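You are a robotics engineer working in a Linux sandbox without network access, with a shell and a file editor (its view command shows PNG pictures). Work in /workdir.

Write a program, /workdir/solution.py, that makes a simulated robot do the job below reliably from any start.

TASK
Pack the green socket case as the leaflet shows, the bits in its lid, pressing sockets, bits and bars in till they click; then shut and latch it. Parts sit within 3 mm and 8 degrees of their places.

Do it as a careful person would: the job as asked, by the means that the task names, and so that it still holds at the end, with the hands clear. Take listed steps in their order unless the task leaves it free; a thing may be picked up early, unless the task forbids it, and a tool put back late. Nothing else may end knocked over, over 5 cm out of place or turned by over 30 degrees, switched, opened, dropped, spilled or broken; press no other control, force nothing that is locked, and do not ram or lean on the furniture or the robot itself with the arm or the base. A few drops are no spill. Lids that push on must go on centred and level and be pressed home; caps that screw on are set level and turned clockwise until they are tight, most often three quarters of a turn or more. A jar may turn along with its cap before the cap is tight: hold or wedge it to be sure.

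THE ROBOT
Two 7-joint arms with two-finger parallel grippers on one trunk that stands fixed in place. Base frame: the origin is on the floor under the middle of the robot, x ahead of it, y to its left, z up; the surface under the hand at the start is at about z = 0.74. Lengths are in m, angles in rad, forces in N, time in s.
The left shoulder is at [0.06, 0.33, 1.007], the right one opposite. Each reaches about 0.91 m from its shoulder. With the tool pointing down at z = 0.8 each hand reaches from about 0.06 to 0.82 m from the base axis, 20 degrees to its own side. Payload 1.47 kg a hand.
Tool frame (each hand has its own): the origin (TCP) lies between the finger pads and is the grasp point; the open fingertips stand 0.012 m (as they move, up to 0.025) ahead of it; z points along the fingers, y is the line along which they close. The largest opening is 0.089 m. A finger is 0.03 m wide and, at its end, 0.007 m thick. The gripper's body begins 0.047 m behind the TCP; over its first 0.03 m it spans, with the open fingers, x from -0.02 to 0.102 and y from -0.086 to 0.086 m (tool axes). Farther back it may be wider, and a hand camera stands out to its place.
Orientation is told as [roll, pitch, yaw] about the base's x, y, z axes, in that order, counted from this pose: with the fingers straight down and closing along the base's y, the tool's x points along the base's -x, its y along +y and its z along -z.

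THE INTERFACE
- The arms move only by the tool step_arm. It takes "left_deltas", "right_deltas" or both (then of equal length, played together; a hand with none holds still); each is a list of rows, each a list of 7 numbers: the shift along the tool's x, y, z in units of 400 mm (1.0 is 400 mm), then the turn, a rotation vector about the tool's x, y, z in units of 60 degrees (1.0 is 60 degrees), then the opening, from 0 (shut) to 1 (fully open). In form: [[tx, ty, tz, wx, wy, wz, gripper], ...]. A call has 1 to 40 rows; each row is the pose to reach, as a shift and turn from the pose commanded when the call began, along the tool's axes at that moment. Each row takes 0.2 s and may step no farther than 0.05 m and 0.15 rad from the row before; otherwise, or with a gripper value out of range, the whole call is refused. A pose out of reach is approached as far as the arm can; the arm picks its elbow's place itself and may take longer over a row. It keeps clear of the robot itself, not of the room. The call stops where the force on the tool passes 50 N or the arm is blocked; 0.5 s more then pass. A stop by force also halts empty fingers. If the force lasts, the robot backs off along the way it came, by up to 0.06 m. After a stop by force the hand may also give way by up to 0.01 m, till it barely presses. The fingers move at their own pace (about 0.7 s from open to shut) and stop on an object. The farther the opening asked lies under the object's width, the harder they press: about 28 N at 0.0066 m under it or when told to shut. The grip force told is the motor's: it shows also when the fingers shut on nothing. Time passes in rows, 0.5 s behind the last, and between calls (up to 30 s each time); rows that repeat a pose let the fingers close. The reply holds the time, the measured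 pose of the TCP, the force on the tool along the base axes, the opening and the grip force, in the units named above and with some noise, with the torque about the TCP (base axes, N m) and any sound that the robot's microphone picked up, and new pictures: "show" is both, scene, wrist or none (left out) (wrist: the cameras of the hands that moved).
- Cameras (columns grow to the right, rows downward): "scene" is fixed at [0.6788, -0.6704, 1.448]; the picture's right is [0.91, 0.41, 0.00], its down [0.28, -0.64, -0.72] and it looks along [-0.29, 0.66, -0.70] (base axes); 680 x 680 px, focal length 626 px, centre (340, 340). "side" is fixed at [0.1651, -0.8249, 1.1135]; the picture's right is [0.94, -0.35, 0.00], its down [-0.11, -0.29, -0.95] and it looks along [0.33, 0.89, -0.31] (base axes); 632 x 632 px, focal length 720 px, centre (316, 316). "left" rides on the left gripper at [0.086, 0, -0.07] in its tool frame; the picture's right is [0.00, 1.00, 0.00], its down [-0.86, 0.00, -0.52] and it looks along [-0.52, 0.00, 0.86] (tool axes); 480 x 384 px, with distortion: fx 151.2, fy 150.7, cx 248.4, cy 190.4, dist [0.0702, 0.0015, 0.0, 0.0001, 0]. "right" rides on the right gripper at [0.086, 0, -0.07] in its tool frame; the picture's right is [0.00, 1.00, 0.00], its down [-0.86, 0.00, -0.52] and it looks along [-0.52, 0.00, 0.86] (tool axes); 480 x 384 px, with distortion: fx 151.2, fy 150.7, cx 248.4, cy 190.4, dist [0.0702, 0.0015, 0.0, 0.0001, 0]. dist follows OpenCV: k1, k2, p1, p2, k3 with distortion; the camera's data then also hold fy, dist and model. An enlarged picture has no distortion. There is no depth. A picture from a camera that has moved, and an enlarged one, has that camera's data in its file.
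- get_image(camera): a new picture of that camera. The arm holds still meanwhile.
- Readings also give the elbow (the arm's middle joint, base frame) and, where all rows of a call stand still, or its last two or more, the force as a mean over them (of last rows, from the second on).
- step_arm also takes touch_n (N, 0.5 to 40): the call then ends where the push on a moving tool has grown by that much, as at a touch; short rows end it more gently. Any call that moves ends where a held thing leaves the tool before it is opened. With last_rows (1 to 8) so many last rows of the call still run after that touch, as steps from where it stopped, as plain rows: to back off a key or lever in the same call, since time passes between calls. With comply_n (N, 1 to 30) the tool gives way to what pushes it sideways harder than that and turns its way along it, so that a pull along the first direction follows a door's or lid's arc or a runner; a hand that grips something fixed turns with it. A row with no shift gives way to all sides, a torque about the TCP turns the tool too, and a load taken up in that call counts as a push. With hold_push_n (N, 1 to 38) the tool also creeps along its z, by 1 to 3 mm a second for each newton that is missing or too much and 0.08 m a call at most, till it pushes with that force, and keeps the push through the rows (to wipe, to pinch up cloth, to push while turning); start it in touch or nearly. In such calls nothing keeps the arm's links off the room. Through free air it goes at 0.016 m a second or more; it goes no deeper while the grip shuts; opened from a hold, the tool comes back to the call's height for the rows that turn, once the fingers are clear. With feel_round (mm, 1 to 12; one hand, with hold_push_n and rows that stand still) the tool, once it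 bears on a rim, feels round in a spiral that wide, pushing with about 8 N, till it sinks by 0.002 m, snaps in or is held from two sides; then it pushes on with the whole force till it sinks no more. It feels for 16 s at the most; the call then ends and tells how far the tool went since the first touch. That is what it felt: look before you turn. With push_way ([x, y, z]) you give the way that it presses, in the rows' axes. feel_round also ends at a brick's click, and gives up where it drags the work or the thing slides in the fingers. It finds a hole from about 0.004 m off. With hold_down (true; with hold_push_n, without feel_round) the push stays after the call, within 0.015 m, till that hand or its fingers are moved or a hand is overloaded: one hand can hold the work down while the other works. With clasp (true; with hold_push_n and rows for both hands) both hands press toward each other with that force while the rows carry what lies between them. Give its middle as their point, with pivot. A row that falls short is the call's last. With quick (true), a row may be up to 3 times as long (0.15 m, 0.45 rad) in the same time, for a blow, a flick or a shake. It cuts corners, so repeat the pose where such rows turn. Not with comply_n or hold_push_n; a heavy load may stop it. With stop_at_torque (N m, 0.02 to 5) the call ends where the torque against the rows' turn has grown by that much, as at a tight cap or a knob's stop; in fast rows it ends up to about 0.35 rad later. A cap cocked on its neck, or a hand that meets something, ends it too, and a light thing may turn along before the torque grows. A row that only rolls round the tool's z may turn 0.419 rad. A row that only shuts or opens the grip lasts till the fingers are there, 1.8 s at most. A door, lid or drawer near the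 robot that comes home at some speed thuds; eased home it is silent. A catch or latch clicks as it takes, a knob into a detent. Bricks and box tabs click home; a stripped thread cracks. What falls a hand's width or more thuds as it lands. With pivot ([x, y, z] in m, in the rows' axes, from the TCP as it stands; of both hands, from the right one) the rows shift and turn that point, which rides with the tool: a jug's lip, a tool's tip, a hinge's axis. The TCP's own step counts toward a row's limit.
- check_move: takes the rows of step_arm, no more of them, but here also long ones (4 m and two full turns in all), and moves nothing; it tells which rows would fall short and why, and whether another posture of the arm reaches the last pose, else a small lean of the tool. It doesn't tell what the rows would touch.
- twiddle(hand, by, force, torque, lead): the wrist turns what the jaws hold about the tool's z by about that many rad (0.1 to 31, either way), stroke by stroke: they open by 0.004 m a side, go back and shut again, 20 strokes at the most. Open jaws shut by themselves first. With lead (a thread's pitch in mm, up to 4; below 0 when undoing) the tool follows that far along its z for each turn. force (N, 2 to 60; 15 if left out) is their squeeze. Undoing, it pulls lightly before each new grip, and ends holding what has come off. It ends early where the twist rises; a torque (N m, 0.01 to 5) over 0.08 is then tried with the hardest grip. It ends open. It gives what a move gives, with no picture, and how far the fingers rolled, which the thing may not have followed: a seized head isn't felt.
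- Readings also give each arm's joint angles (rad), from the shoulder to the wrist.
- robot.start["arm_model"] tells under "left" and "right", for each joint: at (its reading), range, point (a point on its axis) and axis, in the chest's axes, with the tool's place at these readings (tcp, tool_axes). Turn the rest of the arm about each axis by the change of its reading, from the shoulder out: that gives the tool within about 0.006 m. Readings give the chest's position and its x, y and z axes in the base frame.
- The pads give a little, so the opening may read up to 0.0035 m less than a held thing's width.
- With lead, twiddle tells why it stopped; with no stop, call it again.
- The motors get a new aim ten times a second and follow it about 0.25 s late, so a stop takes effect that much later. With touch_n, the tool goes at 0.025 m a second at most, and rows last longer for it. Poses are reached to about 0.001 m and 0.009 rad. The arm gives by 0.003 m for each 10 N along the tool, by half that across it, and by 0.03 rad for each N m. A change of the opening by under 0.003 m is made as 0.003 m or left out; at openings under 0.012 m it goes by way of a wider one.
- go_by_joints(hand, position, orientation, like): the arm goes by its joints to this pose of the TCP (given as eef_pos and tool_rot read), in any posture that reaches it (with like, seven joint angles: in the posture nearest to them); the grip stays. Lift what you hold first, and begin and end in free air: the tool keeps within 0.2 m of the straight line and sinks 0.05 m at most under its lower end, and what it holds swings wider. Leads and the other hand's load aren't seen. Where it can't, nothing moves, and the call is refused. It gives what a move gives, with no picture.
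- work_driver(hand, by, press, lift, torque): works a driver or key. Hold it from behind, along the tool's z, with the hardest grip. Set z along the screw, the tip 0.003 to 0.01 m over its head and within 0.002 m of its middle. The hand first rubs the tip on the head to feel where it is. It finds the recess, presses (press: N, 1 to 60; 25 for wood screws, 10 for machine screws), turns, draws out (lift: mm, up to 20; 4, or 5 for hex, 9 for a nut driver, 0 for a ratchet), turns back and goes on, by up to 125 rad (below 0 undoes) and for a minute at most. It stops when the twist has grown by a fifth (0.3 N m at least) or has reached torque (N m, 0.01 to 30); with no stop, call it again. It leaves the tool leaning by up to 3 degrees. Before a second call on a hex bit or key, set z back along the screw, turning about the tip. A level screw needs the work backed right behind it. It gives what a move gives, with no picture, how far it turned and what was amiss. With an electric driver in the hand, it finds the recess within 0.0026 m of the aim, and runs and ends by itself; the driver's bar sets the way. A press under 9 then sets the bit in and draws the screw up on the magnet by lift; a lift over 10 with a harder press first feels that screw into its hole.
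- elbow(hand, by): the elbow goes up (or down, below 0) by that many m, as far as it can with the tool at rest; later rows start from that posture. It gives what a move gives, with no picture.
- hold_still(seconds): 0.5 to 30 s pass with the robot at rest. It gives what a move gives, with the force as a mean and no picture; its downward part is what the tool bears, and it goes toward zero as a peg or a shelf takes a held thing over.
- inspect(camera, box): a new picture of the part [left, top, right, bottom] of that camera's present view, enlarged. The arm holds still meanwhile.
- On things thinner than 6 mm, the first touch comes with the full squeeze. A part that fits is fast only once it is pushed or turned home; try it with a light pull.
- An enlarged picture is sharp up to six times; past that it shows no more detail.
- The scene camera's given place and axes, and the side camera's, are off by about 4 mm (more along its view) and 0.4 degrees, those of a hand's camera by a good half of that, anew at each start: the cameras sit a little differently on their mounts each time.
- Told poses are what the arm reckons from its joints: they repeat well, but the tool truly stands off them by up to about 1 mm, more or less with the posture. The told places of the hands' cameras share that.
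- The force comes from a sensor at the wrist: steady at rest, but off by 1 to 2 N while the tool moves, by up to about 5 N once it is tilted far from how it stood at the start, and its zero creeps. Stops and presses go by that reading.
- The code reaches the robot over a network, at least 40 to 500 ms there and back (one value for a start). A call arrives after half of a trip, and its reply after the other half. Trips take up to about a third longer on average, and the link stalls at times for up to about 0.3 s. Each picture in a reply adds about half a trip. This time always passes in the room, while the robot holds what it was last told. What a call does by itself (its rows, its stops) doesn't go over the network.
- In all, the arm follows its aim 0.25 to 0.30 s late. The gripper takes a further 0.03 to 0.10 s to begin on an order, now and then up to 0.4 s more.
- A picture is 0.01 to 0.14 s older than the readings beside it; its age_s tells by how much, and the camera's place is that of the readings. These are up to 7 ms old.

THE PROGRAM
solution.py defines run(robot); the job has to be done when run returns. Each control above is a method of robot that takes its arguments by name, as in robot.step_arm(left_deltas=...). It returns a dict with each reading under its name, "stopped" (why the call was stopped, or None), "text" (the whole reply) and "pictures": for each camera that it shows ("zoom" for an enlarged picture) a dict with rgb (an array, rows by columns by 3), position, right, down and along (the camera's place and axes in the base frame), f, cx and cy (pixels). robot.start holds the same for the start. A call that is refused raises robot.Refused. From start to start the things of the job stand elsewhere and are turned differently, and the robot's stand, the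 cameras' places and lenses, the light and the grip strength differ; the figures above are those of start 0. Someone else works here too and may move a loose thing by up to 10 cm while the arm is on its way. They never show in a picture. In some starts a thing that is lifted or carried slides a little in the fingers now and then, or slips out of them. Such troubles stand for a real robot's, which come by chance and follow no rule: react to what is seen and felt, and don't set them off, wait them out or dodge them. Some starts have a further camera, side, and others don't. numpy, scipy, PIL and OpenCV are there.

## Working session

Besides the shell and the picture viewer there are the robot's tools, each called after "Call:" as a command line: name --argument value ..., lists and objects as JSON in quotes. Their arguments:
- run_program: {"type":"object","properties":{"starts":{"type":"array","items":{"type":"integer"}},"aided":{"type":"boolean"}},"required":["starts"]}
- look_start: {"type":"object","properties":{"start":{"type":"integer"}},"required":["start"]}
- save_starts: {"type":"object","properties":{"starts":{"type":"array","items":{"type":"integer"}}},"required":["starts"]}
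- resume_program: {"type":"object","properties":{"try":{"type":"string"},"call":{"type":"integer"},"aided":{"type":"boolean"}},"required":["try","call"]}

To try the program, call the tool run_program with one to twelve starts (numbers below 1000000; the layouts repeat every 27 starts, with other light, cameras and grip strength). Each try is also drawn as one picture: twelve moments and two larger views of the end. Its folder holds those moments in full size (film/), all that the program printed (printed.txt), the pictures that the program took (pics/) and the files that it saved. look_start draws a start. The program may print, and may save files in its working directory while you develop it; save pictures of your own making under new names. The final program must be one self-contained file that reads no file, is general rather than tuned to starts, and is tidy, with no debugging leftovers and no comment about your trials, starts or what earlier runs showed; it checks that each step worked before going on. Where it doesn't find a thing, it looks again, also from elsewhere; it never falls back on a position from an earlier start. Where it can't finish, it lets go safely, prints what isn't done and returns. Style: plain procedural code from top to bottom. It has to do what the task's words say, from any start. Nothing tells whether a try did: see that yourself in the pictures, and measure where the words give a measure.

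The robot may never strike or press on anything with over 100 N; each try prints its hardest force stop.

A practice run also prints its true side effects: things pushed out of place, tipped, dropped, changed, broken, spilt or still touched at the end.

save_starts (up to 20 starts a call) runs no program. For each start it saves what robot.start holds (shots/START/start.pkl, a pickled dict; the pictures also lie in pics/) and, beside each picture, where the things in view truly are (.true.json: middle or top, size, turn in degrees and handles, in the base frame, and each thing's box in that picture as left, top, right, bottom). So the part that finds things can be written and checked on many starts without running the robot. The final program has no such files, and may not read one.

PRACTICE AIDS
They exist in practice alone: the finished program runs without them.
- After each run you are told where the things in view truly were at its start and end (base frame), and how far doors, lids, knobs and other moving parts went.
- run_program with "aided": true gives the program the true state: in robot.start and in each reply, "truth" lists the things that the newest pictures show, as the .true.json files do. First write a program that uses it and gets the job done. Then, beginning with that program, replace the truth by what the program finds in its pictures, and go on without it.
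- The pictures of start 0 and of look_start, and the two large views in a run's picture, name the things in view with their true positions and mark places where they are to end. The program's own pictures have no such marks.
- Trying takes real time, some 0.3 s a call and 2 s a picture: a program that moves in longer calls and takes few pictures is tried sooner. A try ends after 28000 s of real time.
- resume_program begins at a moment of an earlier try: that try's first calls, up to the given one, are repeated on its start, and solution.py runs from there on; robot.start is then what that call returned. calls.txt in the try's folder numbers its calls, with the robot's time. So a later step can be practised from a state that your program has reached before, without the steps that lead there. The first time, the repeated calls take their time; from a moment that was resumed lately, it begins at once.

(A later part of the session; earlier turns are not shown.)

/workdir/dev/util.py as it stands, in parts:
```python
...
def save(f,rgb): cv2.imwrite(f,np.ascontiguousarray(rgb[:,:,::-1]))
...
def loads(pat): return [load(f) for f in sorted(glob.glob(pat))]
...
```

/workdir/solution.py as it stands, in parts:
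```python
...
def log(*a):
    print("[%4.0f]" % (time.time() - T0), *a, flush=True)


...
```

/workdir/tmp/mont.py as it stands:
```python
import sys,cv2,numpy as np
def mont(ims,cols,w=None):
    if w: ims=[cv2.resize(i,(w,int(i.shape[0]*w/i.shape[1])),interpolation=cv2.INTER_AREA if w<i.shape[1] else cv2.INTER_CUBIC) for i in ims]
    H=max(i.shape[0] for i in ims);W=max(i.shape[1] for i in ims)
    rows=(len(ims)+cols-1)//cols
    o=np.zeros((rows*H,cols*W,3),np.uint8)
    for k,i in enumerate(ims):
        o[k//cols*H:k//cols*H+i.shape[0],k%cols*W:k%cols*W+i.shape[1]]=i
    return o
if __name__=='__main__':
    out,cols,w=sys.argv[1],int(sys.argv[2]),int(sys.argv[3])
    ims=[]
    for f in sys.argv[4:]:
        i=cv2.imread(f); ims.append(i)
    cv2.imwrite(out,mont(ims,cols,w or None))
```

```bash
cd /workdir && cat dev/devlog.py dev/util.py dev/show.py exp/common.py exp/survey0.py
```

```text
T0 = time.time()
STD = ("time_s", "left_", "right_", "chest", "right joints allow", "left joints allow", "truth")


def log(*a):
    with open("log.txt", "a") as f:
        print("[%4.0f]" % (time.time() - T0), *a, file=f)


def fmt(v, k=1000, n=1):
    return "(" + " ".join("%.*f" % (n, x * k) for x in np.ravel(v)) + ")"


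def log_move(job, hand, reply, n, options):
    arm = job[hand]
    yaw, lean = yaw_and_lean(arm["pose"])
    extra = [l for l in reply["text"].split("\n") if not l.startswith(STD)]
    log("   #%d t%.0f %s n%d" % (getattr(job["robot"], "calls", 0), reply["time_s"], hand[0], n), fmt(arm["pose"][:3, 3]), fmt([yaw, *lean], 1 / DEG, 0), "err", fmt(arm["pose"][:3, 3] - arm["aim"][:3, 3]),
        "F", fmt(arm["force"], 1), "w %.1f/%.1f g%.0f" % (arm["width"] * 1000, arm["opening"] * 1000, reply[hand + "_grasp_force"]), "q", fmt(arm["joints"], 1, 2), "M", fmt(reply[hand + "_wrist_torque"], 1, 2), options or "", " | ".join(extra).replace("the force on the tool changed by as much as was asked; the commanded pose now lies on the row's line, as far along as the tool got", "TOUCH"))


class Counting:
    def __init__(self, robot):
        self.robot, self.calls, self.start, self.Refused, self.truth = robot, 0, robot.start, robot.Refused, {}
        for t in robot.start.get("truth") or []:
            self.truth[t["name"]] = t

    def __getattr__(self, name):
        def call(**k):
            self.calls += 1
            r = getattr(self.robot, name)(**k)
            for t in r.get("truth") or []:
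                self.truth[t["name"]] = t
            self.last = r
            return r
        return call


def dump(job, tag, **data):
    import pickle
    def slim(v):
            return {k: (cv2.imencode(".png", x)[1].tobytes() if k == "rgb" else slim(x)) for k, x in v.items() if k not in ("robot", "layers", "colour", "heights")}
        if isinstance(v, (list, tuple)):
            return type(v)(slim(x) for x in v)
        return v
    pickle.dump(slim(data), open("d%04d_%s.pkl" % (job["robot"].calls, tag), "wb"))
import json,glob,pickle,numpy as np,cv2,sys
import resource; resource.setrlimit(resource.RLIMIT_DATA,(1500<<20,1500<<20))
sys.path.insert(0,'/workdir/tmp')
from mont import mont
def truth(s):
    T={}
    for f in glob.glob(f'/workdir/shots/{s}/pics/*.true.json'):
        for t in json.load(open(f))['things']: T[t['name']]=t
    return T
def start(s): return pickle.load(open(f'/workdir/shots/{s}/start.pkl','rb'))
def loadpic(f):
    c=json.load(open(f.replace('.png','.json')))
    c={k:(np.array(v,float) if isinstance(v,list) else v) for k,v in c.items()}
    c['rgb']=cv2.imread(f)[:,:,::-1].copy(); c['file']=f; return c
def proj(c,P):
    d=np.asarray(P,float)-c['position']; z=d@c['along']; x=d@c['right']/z; y=d@c['down']/z
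    if 'dist' in c:
        k1,k2,p1,p2,k3=c['dist']; r2=x*x+y*y; s=1+k1*r2+k2*r2*r2+k3*r2**3
        x,y=x*s+2*p1*x*y+p2*(r2+2*x*x),y*s+p1*(r2+2*y*y)+2*p2*x*y
    return np.stack([c['cx']+c['f']*x,c['cy']+c.get('fy',c['f'])*y],-1)
def ortho(c,x0,x1,y0,y1,res,z):
    xs=np.arange(x1,x0,-res); ys=np.arange(y1,y0,-res)
    X,Y=np.meshgrid(xs,ys,indexing='ij'); uv=proj(c,np.stack([X,Y,0*X+z],-1)).astype(np.float32)-.5
    return cv2.remap(c['rgb'],uv[...,0],uv[...,1],cv2.INTER_LINEAR)
def save(f,rgb): cv2.imwrite(f,np.ascontiguousarray(rgb[:,:,::-1]))
def fat(v):
    if isinstance(v,dict): return {k:(cv2.imdecode(np.frombuffer(x,np.uint8),1) if k=='rgb' else fat(x)) for k,x in v.items()}
    if isinstance(v,(list,tuple)): return type(v)(fat(x) for x in v)
    return v
def load(f):
    d=fat(pickle.load(open(f,'rb'))); d['file']=f; return d
def loads(pat): return [load(f) for f in sorted(glob.glob(pat))]
def plane(c,T,x0,x1,y0,y1,res,z,grid=0,gamma=1):
    """top view in frame T (mm), x up, y left"""
    xs=np.arange(x1,x0,-res); ys=np.arange(y1,y0,-res)
    X,Y=np.meshgrid(xs,ys,indexing='ij'); P=np.stack([X,Y,0*X+z],-1)/1000@T[:3,:3].T+T[:3,3]
    uv=proj(c,P).astype(np.float32)-.5
    o=cv2.remap(c['rgb'],uv[...,0],uv[...,1],cv2.INTER_CUBIC)
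    if gamma!=1: o=(255*(o/255.)**gamma).astype(np.uint8)
    if grid:
        g=o.copy()
        for a in range(int(np.ceil(y0/grid))*grid,int(y1)+1,grid):
            u=int(round((y1-a)/res)); cv2.line(g,(u,0),(u,9999),(0,255,255),1)
            for im in(o,g): cv2.putText(im,str(a),(u-8,12),0,0.4,(255,255,0),1)
        for a in range(int(np.ceil(x0/grid))*grid,int(x1)+1,grid):
            v=int(round((x1-a)/res)); cv2.line(g,(0,v),(9999,v),(0,255,255),1)
            for im in(o,g): cv2.putText(im,str(a),(0,v),0,0.4,(255,255,0),1)
        o=cv2.addWeighted(o,.8,g,.2,0)
    return o
def fixcam(c,x):
    from scipy.spatial.transform import Rotation as Rot
    c=dict(c); A=np.stack([c['right'],c['down'],c['along']],1); c['position']=c['position']+A@x[:3]; A=A@Rot.from_rotvec(x[3:6]).as_matrix()
    c['right'],c['down'],c['along']=A.T; return c
def ray(c,uv):
    uv=np.asarray(uv,float); return c['along']+((uv[...,0:1]-c['cx'])/c['f'])*c['right']+((uv[...,1:2]-c['cy'])/c['f'])*c['down']
def pr(v,P):
    d=(P-v['camera'][:3,3])@v['camera'][:3,:3]; return d[...,:2]/d[...,2:]*v['f']+v['centre']-.5
def asview(d):
    c=d['picture']; T=np.eye(4); T[:3,3]=c['position']; T[:3,:3]=np.stack([c['right'],c['down'],c['along']],1)
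    return dict(rgb=c['rgb'],f=c['f'],centre=np.array([c['cx'],c['cy']]),camera=T,hand=d['hand'],tool=d['pose'],width=d['width'],truth={t['name']:t for t in d.get('truth') or []})
def vplane(v,T,x0,x1,y0,y1,res,grid=5):
    X,Y=np.meshgrid(np.arange(x0,x1,res),np.arange(y1,y0,-res)); P=np.stack([X,Y,0*X],-1)/1000@T[:3,:3].T+T[:3,3]
    uv=pr(v,P).astype(np.float32); o=cv2.remap(v['rgb'],uv[...,0],uv[...,1],cv2.INTER_CUBIC); o=(255*(o/255.)**.75).astype(np.uint8)
    for a in range(int(np.ceil(x0/grid))*grid,int(x1),grid):
        u=int(round((a-x0)/res)); cv2.line(o,(u,0),(u,8),(255,0,0),1); m=o.shape[0]//2; cv2.line(o,(u,m-3),(u,m+3),(0,255,0),1)
        if a%(2*grid)==0: cv2.putText(o,str(a),(u-8,20),0,.4,(255,0,0),1)
    return o
"""show.py pattern cols width [start stop]: montage of dumped pictures (turned 180 deg) -> tmp/a.jpg"""
import sys; sys.path.insert(0,'/workdir/dev')
from util import *
fs=sorted(f for p in sys.argv[1].split(',') for f in glob.glob(p))
if len(sys.argv)>4: fs=fs[int(sys.argv[4]):int(sys.argv[5])]
ims=[]
for f in fs:
    if f.endswith('.png'): o=cv2.imread(f)[:,:,::-1].copy()
    else: o=(255*(load(f)['picture']['rgb'][::-1,::-1]/255.)**0.7).astype(np.uint8).copy()
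    cv2.putText(o,f.split('/')[-1][:-4],(4,20),0,0.7,(255,255,0),2); ims.append(o)
save('/workdir/tmp/a.jpg',mont(ims,int(sys.argv[2]),int(sys.argv[3]))); print(len(ims))
def begin0(robot):
    robot = Counting(robot)
    start = robot.start
    job = {"robot": robot}
    chest = shift(*start["chest position"])
    chest[:3, :3] = np.array(start["chest axes"]).T
    for hand in HANDS:
        job[hand] = {"chest": chest}
        if "arm_model" in start:
            job[hand]["model"] = {k: np.array(v, float) for k, v in start["arm_model"][hand].items()}
        else:
            import pickle
            job[hand]["model"] = {k: np.array(v, float) for k, v in MODEL0[hand].items()}
    note_readings(job, start)
    for hand in HANDS:
        job[hand].update(aim=job[hand]["pose"], opening=min(job[hand]["width"], FULL_OPENING))
    return job

def go0(job, hand, goal, opening=None, pace=0.04, **kw):
    arm = job[hand]; best = None
    for winding in (0, 1, -1):
        path = line(arm["aim"], goal, pace, winding)
        if "model" not in arm: best = (0, path, None); break
        q = arm["joints"][None]; worst = 9
        for p in path:
            q, e, _ = solve_joints(arm, q, p[None], 4); worst = min(worst, slack(arm, q, e)[0])
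        if best is None or worst > best[0]: best = (worst, path, q[0])
        if worst > 0.1: break
    r = play(job, hand, best[1], opening, **kw)
    if 0 and best[2] is not None: log("      predicted", fmt(best[2], 1, 2), "slack %.2f" % best[0], "easy", fmt(easy_postures(arm, goal[None])[0], 1, 2))
    return r

CAM = shift(0.086, 0, -0.07)
CAM[:3, :3] = np.array([[0, 1, 0], [-0.8553, 0, -0.5181], [-0.5181, 0, 0.8553]]).T
def snap0(job, hand, points, tag="v", **info):
    d = apply(inverse(job[hand]["pose"] @ CAM), points); xy = d[:, :2] / d[:, 2:]
    r2 = (xy ** 2).sum(1, keepdims=True); uv = xy * (1 + 0.0702 * r2 + 0.0015 * r2 ** 2) * [151.2, 150.7] + [248.4, 190.4]
    c = (uv.min(0) + uv.max(0)) / 2; h = max(np.ptp(uv[:, 0]) / 2, np.ptp(uv[:, 1]) / 2 * 1.25, 40); h = min(h, 240) * np.array([1, 0.8])
    c = np.clip(c, h, [480, 384] - h)
    r = job["robot"].inspect(camera=hand, box=[int(x) for x in np.round([*(c - h), *(c + h)])])
    pic = r["pictures"]["zoom"]
    dump(job, tag, picture=pic, hand=hand, pose=job[hand]["pose"], width=job[hand]["width"], truth=r.get("truth"), **info)
    return pic
def around(p, r):
    return np.array(p) + r * np.array([[1, 0, 0], [-1, 0, 0], [0, 1, 0], [0, -1, 0], [.7, .7, 0], [-.7, .7, 0], [.7, -.7, 0], [-.7, -.7, 0]])

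def tr(job, name): return next(t for n, t in job["robot"].truth.items() if n.startswith(name))
def caseT(job):
    t = tr(job, "green socket"); return shift(*t["centre"][:2], 0.74) @ turn(z=(t["yaw"] + 90) * DEG) @ shift(.0015, 0)
def at(job, h, tip, yaw, w, lean=0, off=(0, 0)):
    return tool_pose(tip, yaw, (0, lean)) @ shift(-off[0], 0, -tip_reach(w) + off[1])
def up(job, h, d=0.06, **k): return go0(job, h, shift(z=d) @ job[h]["aim"], **k)
def settle(job, h, goal):
    go0(job, h, goal)
    for _ in range(2):
        e = goal[:3, 3] - job[h]["pose"][:3, 3]
        if norm(e[:2]) > 0.0005: play(job, h, [shift(*e) @ job[h]["aim"]])
def tipshot(job, h, tag, r=0.035, **k): return snap0(job, h, around(apply(job[h]["pose"], [0, 0, 0.035]), r), tag, **k)
def steps(job, h, n, dz=0.001):
    for _ in range(n):
        f = job[h]["force"]
        play(job, h, [shift(f[0] * 0.0002, f[1] * 0.0002, -dz) @ job[h]["aim"]])
        if "click" in job["heard"] or job[h]["force"][2] > 38: break
MODEL0 = {'left': {'at': [0.67213, -0.29147, -0.26215, 2.22285, -0.08063, 1.20166, -2.6913], 'range': [[-3.05433, 3.05433], [-2.02458, 2.05949], [-3.05433, 3.05433], [-0.05236, 3.15905], [-3.05433, 3.05433], [-1.65806, 3.10669], [-3.05433, 3.05433]], 'point': [[0.06, 0.33, 0.0], [0.06, 0.33, 0.0], [-0.0059, 0.3824, 0.2806], [0.0406, 0.3628, 0.2952], [0.3561, 0.2175, 0.2437], [0.3561, 0.2175, 0.2437], [0.4246, 0.1845, 0.1468]], 'axis': [[0.0, 0.0, -1.0], [0.6226, 0.7825, 0.0], [0.2249, -0.1789, -0.9578], [0.4071, 0.9103, -0.0745], [-0.8401, 0.4052, 0.3606], [0.4347, 0.9006, 0.0007], [-0.0004, -0.0006, 1.0]], 'slides': [False, False, False, False, False, False, False], 'tcp': [0.4247, 0.1846, -0.003], 'tool_axes': [[-1.0, -0.0007, -0.0004], [-0.0007, 1.0, 0.0006], [0.0004, 0.0006, -1.0]]}, 'right':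 {'at': [1.14546, -0.20752, -0.63338, 2.12092, -0.13107, 1.19084, -2.57017], 'range': [[-3.05433, 3.05433], [-2.02458, 2.05949], [-3.05433, 3.05433], [-0.05236, 3.15905], [-3.05433, 3.05433], [-1.65806, 3.10669], [-3.05433, 3.05433]], 'point': [[0.06, -0.33, 0.0], [0.06, -0.33, 0.0], [0.0351, -0.385, 0.2867], [0.0805, -0.3601, 0.2954], [0.3776, -0.1812, 0.2401], [0.3776, -0.1812, 0.2401], [0.4415, -0.14, 0.1432]], 'axis': [[0.0, 0.0, 1.0], [-0.9109, 0.4127, 0.0], [-0.085, -0.1877, 0.9785], [-0.4952, 0.8602, 0.122], [0.7815, 0.5024, -0.37], [-0.5406, 0.8413, 0.0005], [0.0006, 0.001, -1.0]], 'slides': [False, False, False, False, False, False, False], 'tcp': [0.4416, -0.1399, -0.0066], 'tool_axes': [[-1.0, 0.0002, -0.0006], [0.0002, 1.0, 0.001], [0.0006, 0.001, -1.0]]}}

def fixshot(job, cam, p, r, tag):
    c = job.get(cam) or job["robot"].get_image(camera=cam)["pictures"][cam]; job[cam] = c
    d = np.array(p) - c["position"]; z = d @ c["along"]; u, v = c["cx"] + c["f"] * (d @ c["right"]) / z, c["cy"] + c["f"] * (d @ c["down"]) / z; h = c["f"] * r / z
    pic = job["robot"].inspect(camera=cam, box=[int(u - h), int(v - h * .8), int(u + h), int(v + h * .8)])["pictures"]["zoom"]
    pic = dict(pic); pic["rgb"] = pic["rgb"][::-1, ::-1].copy(); dump(job, tag, picture=pic)
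def gsteps(job, h, n, dz=0.001, fmax=38, d=(0, 0, -1.0), stop=True):
    d = np.array(d, float)
    for _ in range(n):
        f = job[h]["force"]; lat = f - d * (f @ d)
        w = give(job[h], d) if -f @ d > 3 else d
        play(job, h, [shift(*(lat * 0.0001 + w * dz)) @ job[h]["aim"]])
        if (stop and "heard" in job["heard"]) or -job[h]["force"] @ d > fmax: break
def relax(job, h, opening=None):
    play(job, h, line(job[h]["aim"], job[h]["pose"], 0.01))
    if opening is not None: play(job, h, [job[h]["aim"]], opening)
def push(job, h, P, force, pace=0.004, over=0.045):
    go0(job, h, shift(z=0.03) @ P, 0); settle(job, h, shift(z=0.008) @ P); P = shift(z=-0.008) @ job[h]["aim"]
    play(job, h, line(job[h]["aim"], P, pace) + line(P, shift(*give(job[h], np.array([0, 0, -1.])) * over) @ P, pace), touch_n=force)
    up(job, h, 0.03)
def run(robot):
    job = begin0(robot); robot = job["robot"]
    for h in HANDS:
        p = robot.start["pictures"][h]
        job[h].update(lens=p, mount=inverse(job[h]["pose"]) @ camera_pose(p), mount_error=np.zeros(3), white=None, cloth=None)
    def joints(h, T):
        q = easy_postures(job[h], T[None])[0][0]
        r = robot.go_by_joints(hand=h, position=T[:3, 3].tolist(), orientation=Rotation.from_matrix((T @ DOWN)[:3, :3]).as_euler("xyz").tolist(), like=q.tolist())
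        note_readings(job, r); job[h]["aim"] = T; log_move(job, h, r, 0, {})
    views, fingers, close = [], [], []
    rng = np.random.default_rng(int(job["left"]["pose"][0, 3] * 1e5))
    go0(job, "right", tool_pose([0.3, -0.5, 1.03], -np.pi / 2))
    for h, s in (("left", 1), ("right", -1)):
        for y in (0.14, 0.42)[::s]:
            T = tool_pose([0.52, s * y, 1.02], s * np.pi / 2, (0, 10 * DEG)); T[1, 3] += s * y - (T @ job[h]["mount"])[1, 3]
            go0(job, h, T, 0.06)
            for x in (0.33, 0.55, 0.77):
                for dy in (-0.07, 0.07):
                    views.append(photograph(job, h, [[x + a, s * y + dy + b, 0.74] for a in (-0.125, 0.125) for b in (-0.085, 0.085)]))
            fingers.append(photograph(job, h, apply(job[h]["pose"], [[0.016, a, 0.03] for a in (-0.046, 0.046)] + [[-0.016, 0, -0.01]])))
        names = [n for n, t in robot.truth.items() if "case" not in n and t["centre"][1] * s > 0 and t["centre"][0] < 0.6]
        for n in rng.permutation(names)[:3]:
            t = robot.truth[n]; yaw = (t["yaw"] + (90 if "bit" in n else 0)) * DEG
            if abs(wrap(yaw - s * 2)) > np.pi / 2: yaw += np.pi
            go0(job, h, tool_pose([*t["centre"][:2], 0.84], yaw), 0.04)
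            close.append(dict(photograph(job, h, ring(t["centre"], 0.05)), name=str(n), truth=dict(robot.truth)))
            fingers.append(photograph(job, h, apply(job[h]["pose"], [[0.016, a, 0.03] for a in (-0.036, 0.036)] + [[-0.016, 0, -0.01]])))
        C = caseT(job); p = apply(C, [0.047 if s > 0 else 0.156, s * 0.06, 0.005])
        go0(job, h, tool_pose([*p[:2], 0.84], heading(C[:, 0]) + (np.pi / 2 if s > 0 else 0)), 0.02)
        close.append(dict(photograph(job, h, ring(p, 0.09)), name="case", truth=dict(robot.truth)))
        if s > 0: go0(job, h, shift(z=0.1) @ job[h]["aim"]); joints(h, tool_pose([0.3, 0.5, 1.03], 2.5))
    dump(job, "survey", views=views, fingers=fingers, close=close, truth=robot.truth)
    print("\n" * 3000, time.time() - T0)
```

```bash
cd /workdir && cat exp/lid2.py exp/latch1.py exp/latch2.py exp/ins1.py; cat tmp/s1.py
```

```text
def run(robot):
    job = begin0(robot); robot = job["robot"]
    robot.get_image(camera="scene"); C = caseT(job)
    go0(job, "right", tool_pose([0.33, -0.45, 1.0], -2.0))
    h = "left"
    def flap(lid, fold): return C @ shift(0.078, 0, 0.027) @ turn(y=-lid * DEG) @ shift(0.158, 0, -0.0045) @ turn(y=-fold * DEG)
    def tool(p, roll, w, depth, side): return shift(*p) @ turn(z=heading(C[:, 0])) @ turn(y=-roll * DEG) @ shift(side, 0, tip_reach(w) - depth) @ tool_pose([0, 0, 0], np.pi / 2)
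    def shot(tag): fixshot(job, "side", apply(job[h]["pose"], [0, 0, .02]), 0.055, tag)
    w = 0.048
    lift = lambda fold, press=0.002: tool(apply(flap(0, fold), [0.0275, 0, -0.0055]), 0, w, 0.013, -w / 2 - press)
    go0(job, h, shift(z=0.06) @ lift(20, -0.003), w); settle(job, h, lift(20, -0.003)); shot("down")
    play(job, h, [lift(20, 0), lift(20)]); play(job, h, [lift(f) for f in range(25, 41, 5)]); shot("f40"); play(job, h, [lift(f, 0.002 * (75 - f) / 35) for f in range(45, 76, 5)]); shot("f75")
    def swing(lid): 
        fold = np.interp(lid, [0, 140], [75, 5]); roll = np.interp(lid, [0, 140], [-8, 52])
        return tool(apply(flap(lid, fold), [0.025, 0, 0]), roll, 0.01, 0.010, 0)
    go0(job, h, swing(0), pace=0.01); play(job, h, [job[h]["aim"]], 0.0); shot("pinch"); tipshot(job, h, "w", 0.05)
    for a in range(0, 140, 20):
        play(job, h, [swing(a + b) for b in (4, 8, 12, 16, 20, 20)])
        if a in (20, 60, 100, 120): shot("s%d" % (a + 20)); log(tr(job, "green socket"))
    def lower(lid): return tool(apply(flap(lid, -3), [0.025, 0, 0.0045]), 52, 0.022, 0.010, 0.011)
    play(job, h, [swing(140)], 0.014); play(job, h, line(swing(140), lower(140), 0.002), 0.022); shot("fork")
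    for a in range(140, 180, 10):
        play(job, h, [lower(a + b) for b in (2, 4, 6, 8, 10, 10)], touch_n=10); shot("l%d" % (a + 10))
    play(job, h, [lower(181)]); go0(job, h, job[h]["aim"] @ shift(z=-0.03), pace=0.005); shot("out")
    log(tr(job, "green socket"))
def run(robot):
    job = begin0(robot); robot = job["robot"]
    robot.get_image(camera="scene"); C = caseT(job); yaw = heading(C[:, 0])
    h = "left"
    def pose(a):
        p = apply(C @ shift(-0.079, 0, 0.0315) @ turn(y=-a * DEG), [-0.020, 0, 0.0055])
        return tool_pose(p, yaw, (0, -8 * DEG)) @ shift(0.012, 0, -tip_reach(0) + 0.004)
    go0(job, h, shift(z=0.05) @ pose(0), 0.0)
    B = at(job, "right", apply(C, [0.082 + 0.016, 0, 0.01]), yaw + np.pi, 0.06)
    go0(job, "right", shift(0.01, 0, 0.08) @ B, 0.06); go0(job, "right", shift(0.01) @ B, pace=0.015); go0(job, "right", shift(-0.005) @ B, pace=0.001, touch_n=1.5); log("stop at", fmt(apply(inverse(C), job["right"]["pose"][:3, 3])))
    settle(job, h, pose(-25))
    for a in range(-15, 86, 10):
        play(job, h, [pose(a - 5), pose(a), pose(a)])
        if a in (25, 55, 75): fixshot(job, "side", apply(C, [-.085, 0, .025]), 0.04, "s%d" % a)
    fixshot(job, "side", apply(C, [-.085, 0, .025]), 0.04, "s85")
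    gsteps(job, h, 22, 0.001, 35, d=C[:3, 0], stop=False); fixshot(job, "side", apply(C, [-.085, 0, .025]), 0.04, "end")
    relax(job, h); go0(job, h, shift(-0.015) @ job[h]["aim"]); up(job, h); tipshot(job, h, "w", 0.05); fixshot(job, "side", apply(C, [-.085, 0, .025]), 0.04, "end")
    log(tr(job, "green socket"))
def both(job, poses, **k):
    rows = {}
    for h in HANDS:
        c = inverse(job[h]["aim"]) @ poses[h]; job[h]["aim"] = poses[h]
        rows[h + "_deltas"] = [[*map(float, c[:3, 3] / 0.4), *map(float, rotation_vector(c) / (60 * DEG)), job[h]["opening"] / FULL_OPENING]] * 2
    r = job["robot"].step_arm(**rows, **k); note_readings(job, r); job["heard"] = r["text"]
    for h in HANDS: log_move(job, h, r, 2, k)
def run(robot):
    job = begin0(robot); robot = job["robot"]
    robot.get_image(camera="scene"); C = caseT(job); yaw = heading(C[:, 0])
    h = "left"; job[h]["opening"] = 0
    P = at(job, h, apply(C, [-0.092 - 0.016, 0, 0.002]), yaw, 0)
    go0(job, h, shift(-0.004, 0, 0.05) @ P); go0(job, h, shift(-0.004, 0, 0.004) @ P, pace=0.01); go0(job, h, P, pace=0.002)
    for i in range(18):
        poses = {}
        for hh, s in (("left", 1), ("right", -1)):
            d = s * C[:3, 0]; f = job[hh]["force"]; lat = f - d * (f @ d)
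            w = d + 0.7 * (give(job[hh], d) - d) if -f @ d > 3 else d
            poses[hh] = shift(*(lat * 0.0002 + w * 0.002)) @ job[hh]["aim"]
        both(job, poses)
        if "heard" in job["heard"] or norm(job[h]["force"]) > 40: break
    fixshot(job, "side", apply(C, [-.085, 0, .025]), 0.04, "end")
    both(job, {hh: shift(*(s * 0.004 * C[:3, 0])) @ job[hh]["pose"] for hh, s in (("left", -1), ("right", 1))})
    up(job, h); up(job, "right"); tipshot(job, h, "w", 0.05); fixshot(job, "side", apply(C, [-.085, 0, .025]), 0.04, "end")
    log(tr(job, "green socket"))
PEG = [110.1, 79.85, 49.3, 18.4, -12.55, -43.9, -75.4, -107.2]
def run(robot):
    job = begin0(robot); robot = job["robot"]
    go0(job, "right", tool_pose([0.33, -0.45, 1.0], -2.0))
    h = "left"
    for name, k, dia, err in (("nineteen", 7, .026, 0), ("eleven", 1, .018, 0.001), ("seventeen", 6, .024, 0.002)):
        log("=====", name)
        t = tr(job, name); p = np.array(t["centre"])
        if t["tilt"] > 45:
            yaw = (t["yaw"] + 180) * DEG
            G = at(job, h, p, yaw, dia, -35 * DEG, (0.004, 0.006)); G[2, 3] += 0.742 - apply(G, [0.012, 0, 0.021])[2] + 0.004
            go0(job, h, shift(z=0.06) @ G, dia + 0.016); tipshot(job, h, "pre")
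            go0(job, h, G, pace=0.015); play(job, h, [G], 0); up(job, h); tipshot(job, h, "held")
            held = inverse(G) @ shift(*p)
            Q = tool_pose([0, 0, 0], 110 * DEG, (0, 55 * DEG)); Q[:3, 3] = np.array([0.52, 0.25, 0.755]) - (Q @ held)[:3, 3]
            go0(job, h, shift(z=0.05) @ Q); go0(job, h, shift(z=0.006) @ Q, pace=0.015); go0(job, h, shift(z=-0.004) @ Q, pace=0.002, touch_n=3)
            robot.get_image(camera="side")
            play(job, h, [job[h]["aim"]], dia + 0.016); tipshot(job, h, "stood"); up(job, h)
            t = tr(job, name); p = np.array(t["centre"]); log(t)
        G = at(job, h, [p[0], p[1], 0.76], 92 * DEG, dia)
        go0(job, h, shift(z=0.04) @ G, dia + 0.016); tipshot(job, h, "pre")
        settle(job, h, G); play(job, h, [job[h]["aim"]], 0); up(job, h, 0.045); tipshot(job, h, "held")
        C = caseT(job); Q = at(job, h, apply(C, [0.047, PEG[k] * MM, 0.025]), 92 * DEG, dia)
        go0(job, h, shift(z=0.04) @ Q); tipshot(job, h, "hover")
        C = caseT(job); Q = at(job, h, apply(C, [0.047, PEG[k] * MM + err - 0.0005, 0.025]), heading(C[:, 1]), dia); log("seated z", Q[2, 3], tr(job, "green socket"))
        go0(job, h, shift(z=0.04) @ Q); settle(job, h, shift(z=0.012) @ Q); tipshot(job, h, "hover")
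        steps(job, h, 30); tipshot(job, h, "in"); log(tr(job, name))
        play(job, h, [job[h]["aim"]], dia + 0.004); up(job, h); tipshot(job, h, "after"); log(tr(job, name))
    log("compliance")
    for p in ([0.52, 0.25], [0.66, 0.48]):
        T = tool_pose([*p, 0.7644], 90 * DEG); go0(job, h, shift(z=0.06) @ T, 0); go0(job, h, shift(z=0.002) @ T, pace=0.015); go0(job, h, T)
        for d in ([0, 0, -4], [-1, 0, -4], [-2, 0, -4], [-2, 0, -8], [-4, 0, -8], [-4, 1.5, -8], [-4, -1.5, -8], [-6, 0, -12], [-8, 0, -16], [0, 0, 0]):
            log(d); play(job, h, [shift(*np.array(d) * MM) @ T] * 3); job[h]["aim"] = shift(*np.array(d) * MM) @ T
        up(job, h)
import sys; sys.path.insert(0,'/workdir/dev')
from util import *
def pr(v,P):
    d=(P-v['camera'][:3,3])@v['camera'][:3,:3]; return d[...,:2]/d[...,2:]*v['f']+v['centre']-.5
out=[]
for s in map(int,sys.argv[1:]):
    d=loads(f'runs/014_start{s}/*survey.pkl')[0]
    X,Y=np.meshgrid(np.arange(.92,.18,-.001),np.arange(.62,-.62,-.001),indexing='ij'); P=np.stack([X,Y,0*X+.74],-1)
    o=np.zeros(X.shape+(3,),np.uint8); best=np.zeros(X.shape)
    for v in d['views']:
        uv=pr(v,P).astype(np.float32); m=np.minimum(np.minimum(uv[...,0],479-uv[...,0]),np.minimum(uv[...,1],383-uv[...,1]))
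        im=cv2.remap(v['rgb'],uv[...,0],uv[...,1],cv2.INTER_LINEAR); o[m>best]=im[m>best]; best=np.maximum(best,m)
    out.append(o); print([int(v['f']) for v in d['views'][:6]])
save('tmp/a.jpg',cv2.resize(np.vstack([np.hstack(out[i:i+2]) for i in range(0,len(out),2)]),None,fx=.75,fy=.75,interpolation=cv2.INTER_AREA))
```

View /workdir/start0/pics/000_scene.png

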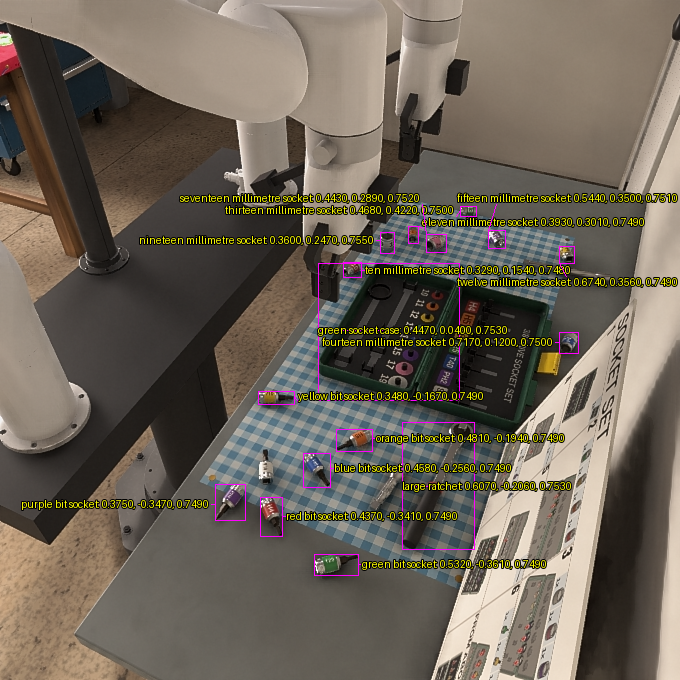

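```bash
cd /workdir && timeout 200 python3 tmp/s1.py 0 1 2 3 4 5
```

```text
[471, 573, 513, 633, 428, 534]
[467, 573, 513, 632, 431, 534]
[471, 578, 513, 632, 423, 530]
[467, 573, 516, 633, 431, 539]
[476, 577, 519, 632, 428, 534]
[470, 573, 520, 633, 434, 539]
```

View /workdir/tmp/a.jpg

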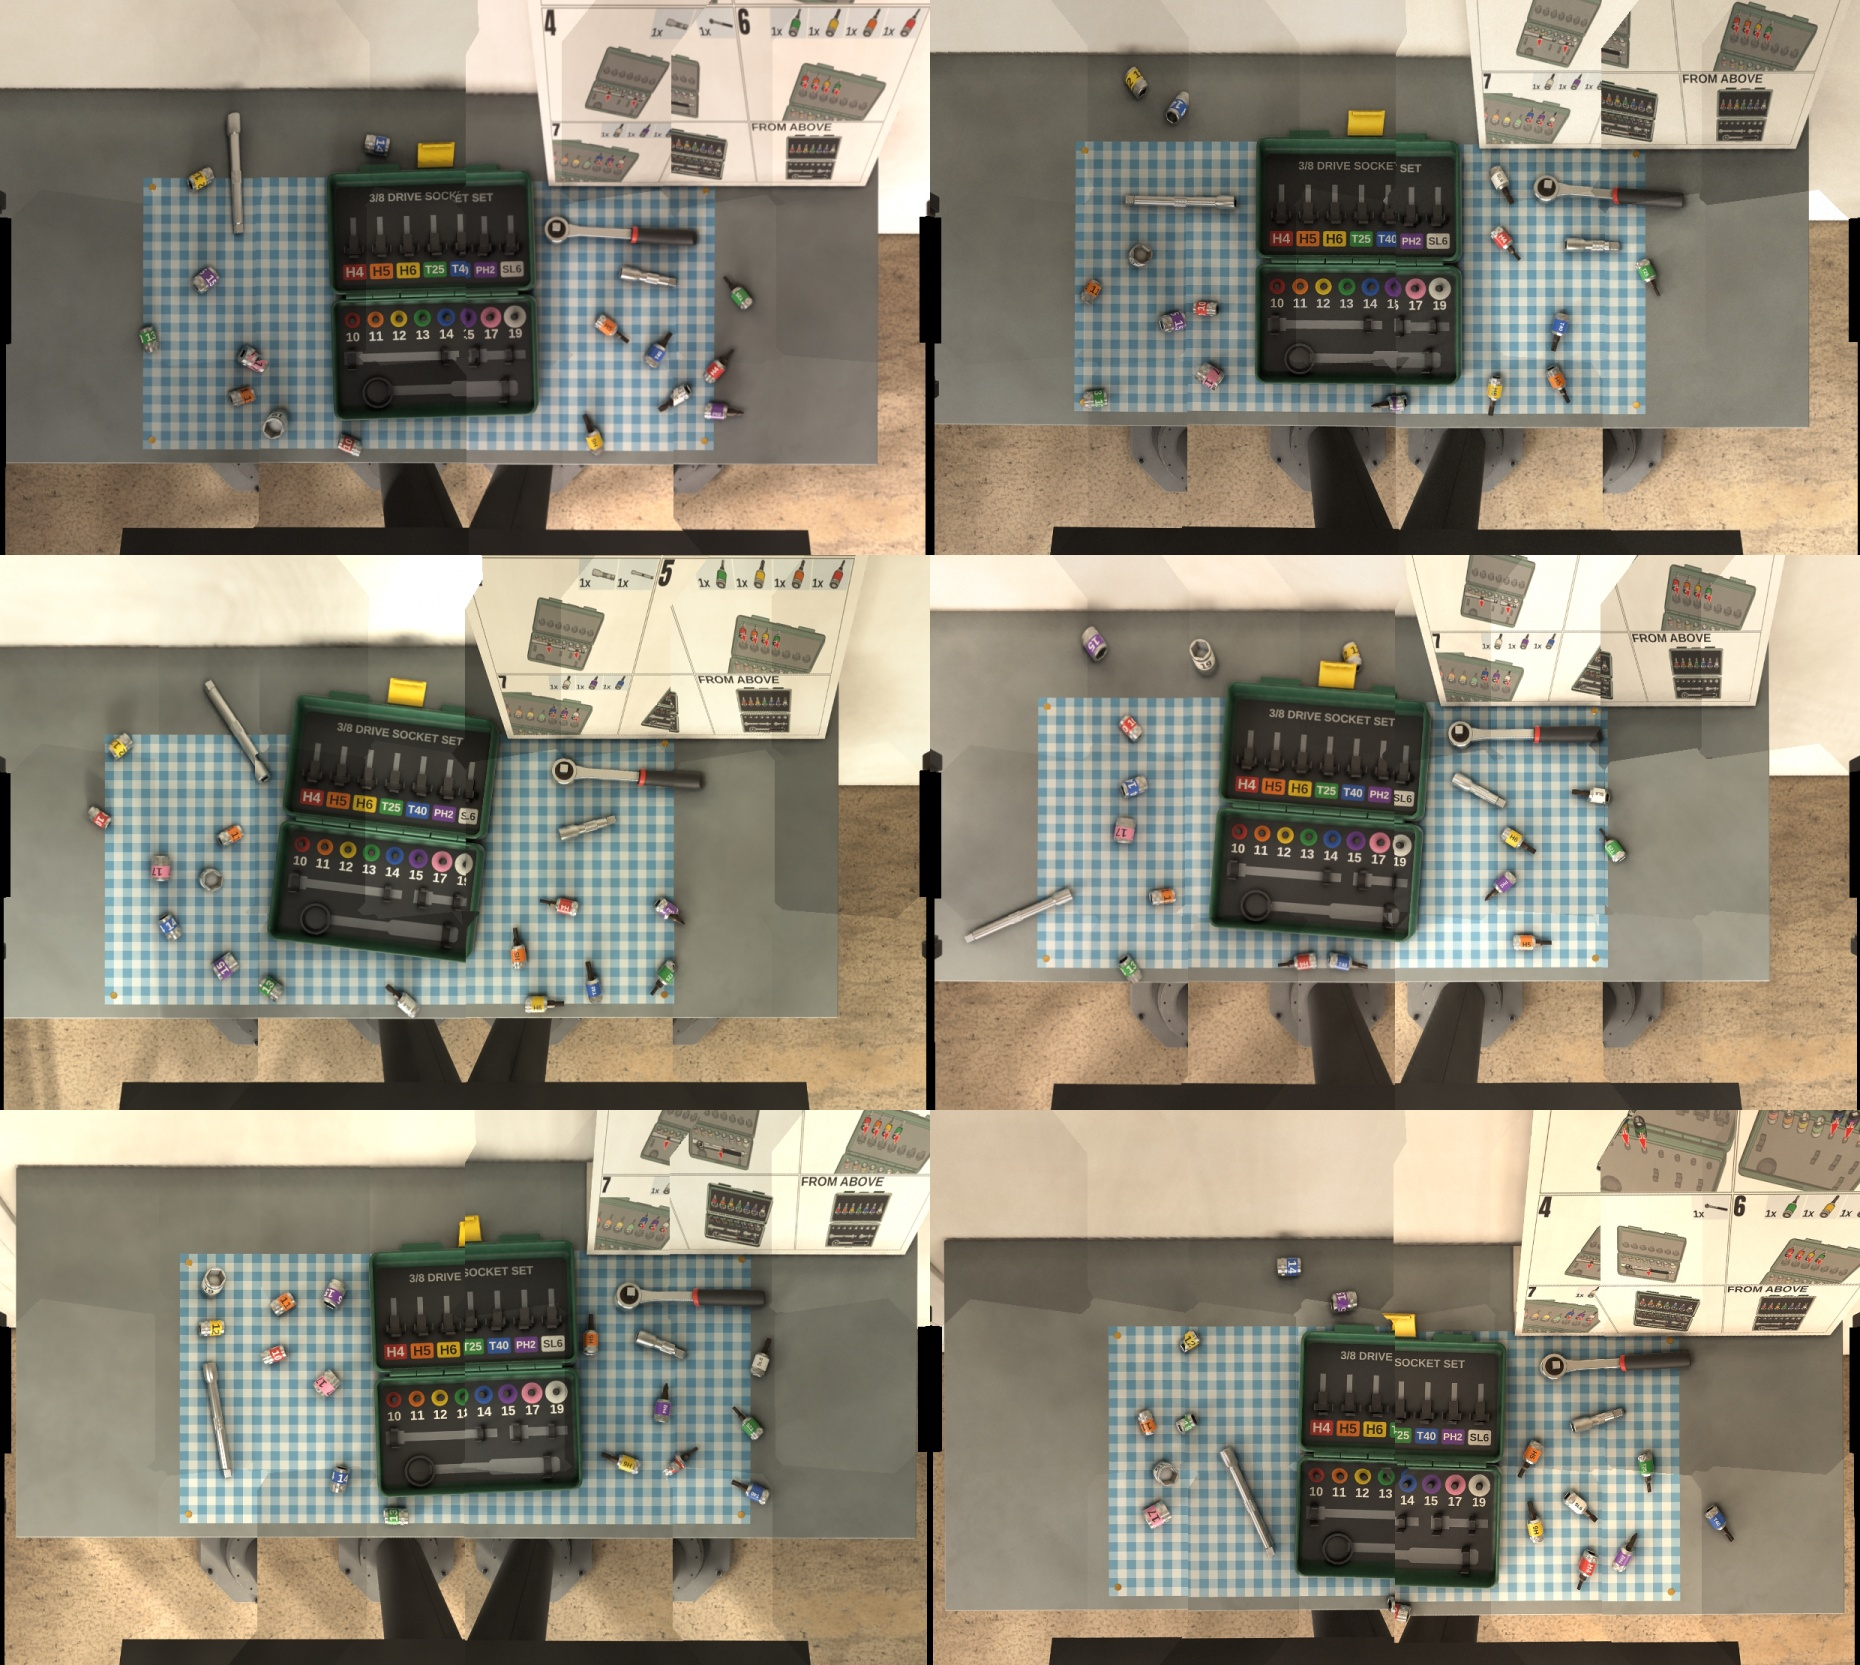

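```bash
cd /workdir && cat > tmp/c1.py <<'E'
import sys; sys.path.insert(0,'/workdir/dev')
from util import *
ims=[]
for s in (1,3,5):
    d=loads(f'runs/014_start{s}/*survey.pkl')[0]
    ims+=[v['rgb'] for v in d['close']]+[v['rgb'] for v in d['fingers'][1:3]]
save('tmp/a.jpg',mont(ims,6,320))
E
timeout 100 python3 tmp/c1.py
```

```text
(no output)
```

View /workdir/tmp/a.jpg

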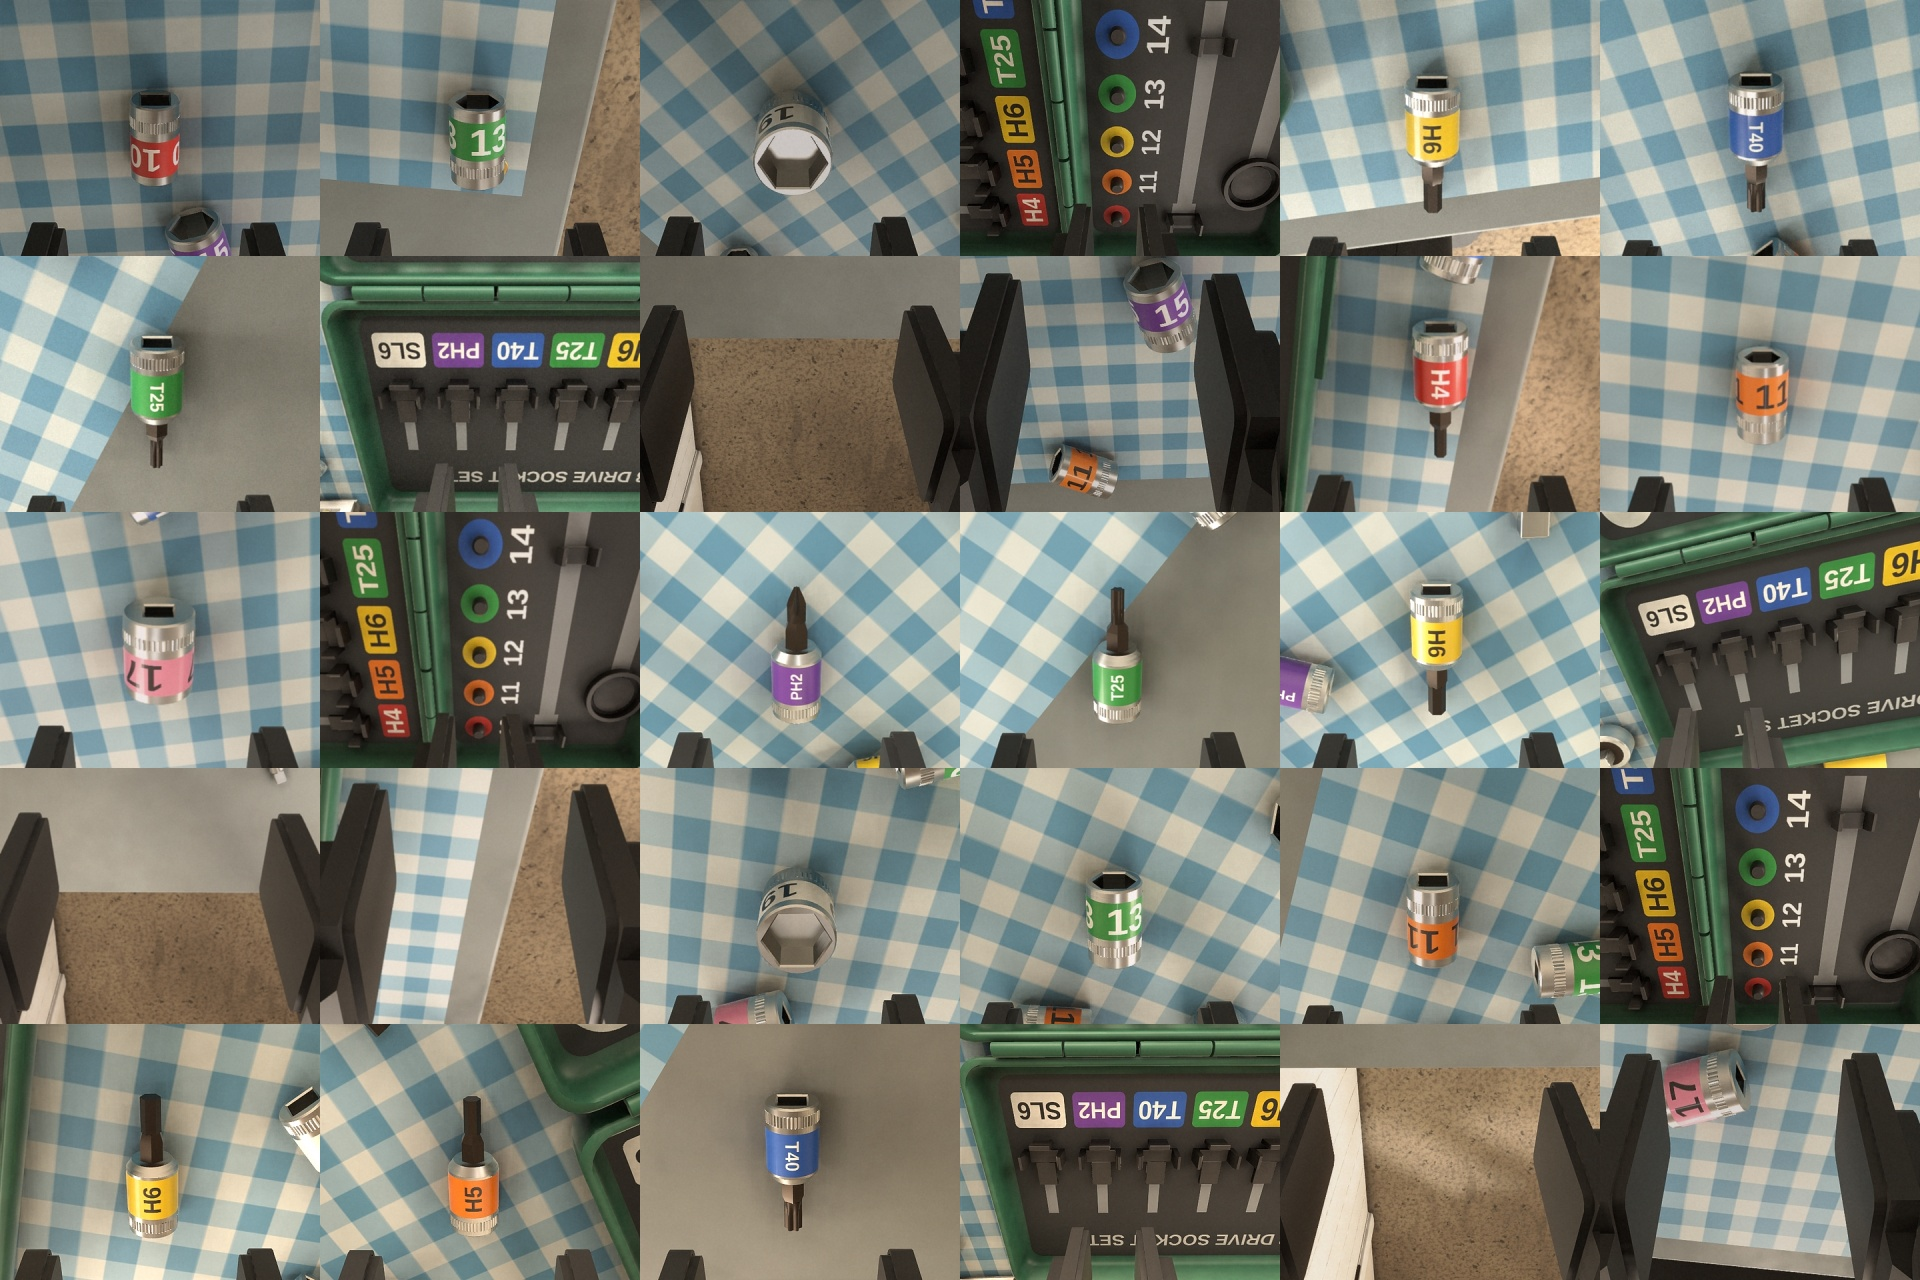

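```bash
cd /workdir && cat > tmp/c2.py <<'E'
import sys; sys.path.insert(0,'/workdir/dev')
from util import *
np.set_printoptions(precision=3,suppress=True,linewidth=200)
def cloth(rgb):
    im=cv2.GaussianBlur(rgb.astype(np.float32),(0,0),1.5); r,g,b=im.transpose(2,0,1)+1
    blueness=np.log(b/r); ok=(blueness>0.2)&(abs(np.log(g/r)-0.72*blueness-0.03)<0.07)
    if ok.mean()<0.02: return None
    k=ok&(blueness>np.percentile(blueness[ok],50))
    near=cv2.morphologyEx(ok.astype(np.uint8),cv2.MORPH_CLOSE,np.ones((61,61),np.uint8))>0
    w=near&(blueness<np.percentile(blueness[near],20))
    return np.median(im[k],0),np.median(im[w],0)
for s in range(6):
    d=loads(f'runs/014_start{s}/*survey.pkl')[0]
    for h in ('left','right'):
        R=[cloth(v['rgb']) for v in d['views']+d['close'] if v['hand']==h]; R=np.array([r for r in R if r is not None])
        w=R[:,1]/R[:,1,1:2]; b=R[:,0]/R[:,1]
        print(s,h,len(R),'white',np.median(w,0),w.std(0),'lum',R[:,1,1].min().round(),R[:,1,1].max().round(),'blue/white',np.median(b,0),b.std(0))
E
timeout 200 python3 tmp/c2.py
```

```text
0 left 13 white [1.031 1.    0.923] [0.023 0.    0.01 ] lum 117.0 154.0 blue/white [0.507 0.72  0.875] [0.027 0.039 0.049]
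0 right 11 white [1.058 1.    0.938] [0.066 0.    0.024] lum 94.0 188.0 blue/white [0.536 0.752 0.9  ] [0.022 0.054 0.075]
1 left 12 white [1.035 1.    0.912] [0.013 0.    0.011] lum 137.0 166.0 blue/white [0.501 0.721 0.86 ] [0.026 0.032 0.037]
1 right 12 white [1.037 1.    0.911] [0.026 0.    0.023] lum 127.0 219.0 blue/white [0.525 0.742 0.892] [0.021 0.035 0.058]
2 left 12 white [1.004 1.    0.904] [0.031 0.    0.023] lum 148.0 218.0 blue/white [0.515 0.724 0.866] [0.045 0.056 0.068]
2 right 11 white [1.016 1.    0.868] [0.036 0.    0.032] lum 121.0 199.0 blue/white [0.517 0.742 0.88 ] [0.046 0.04  0.072]
3 left 13 white [1.045 1.    0.908] [0.008 0.    0.009] lum 142.0 222.0 blue/white [0.514 0.717 0.85 ] [0.061 0.074 0.085]
3 right 12 white [1.026 1.    0.904] [0.038 0.    0.029] lum 48.0 247.0 blue/white [0.555 0.752 0.885] [0.231 0.36  0.467]
4 left 11 white [1.015 1.    0.893] [0.019 0.    0.011] lum 126.0 243.0 blue/white [0.519 0.726 0.854] [0.033 0.045 0.06 ]
4 right 11 white [1.023 1.    0.896] [0.052 0.    0.031] lum 133.0 197.0 blue/white [0.528 0.756 0.883] [0.052 0.056 0.067]
5 left 9 white [1.041 1.    0.897] [0.02  0.    0.012] lum 162.0 205.0 blue/white [0.525 0.739 0.869] [0.029 0.034 0.04 ]
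5 right 6 white [1.083 1.    0.865] [0.038 0.    0.023] lum 143.0 229.0 blue/white [0.552 0.791 0.933] [0.031 0.065 0.096]
```

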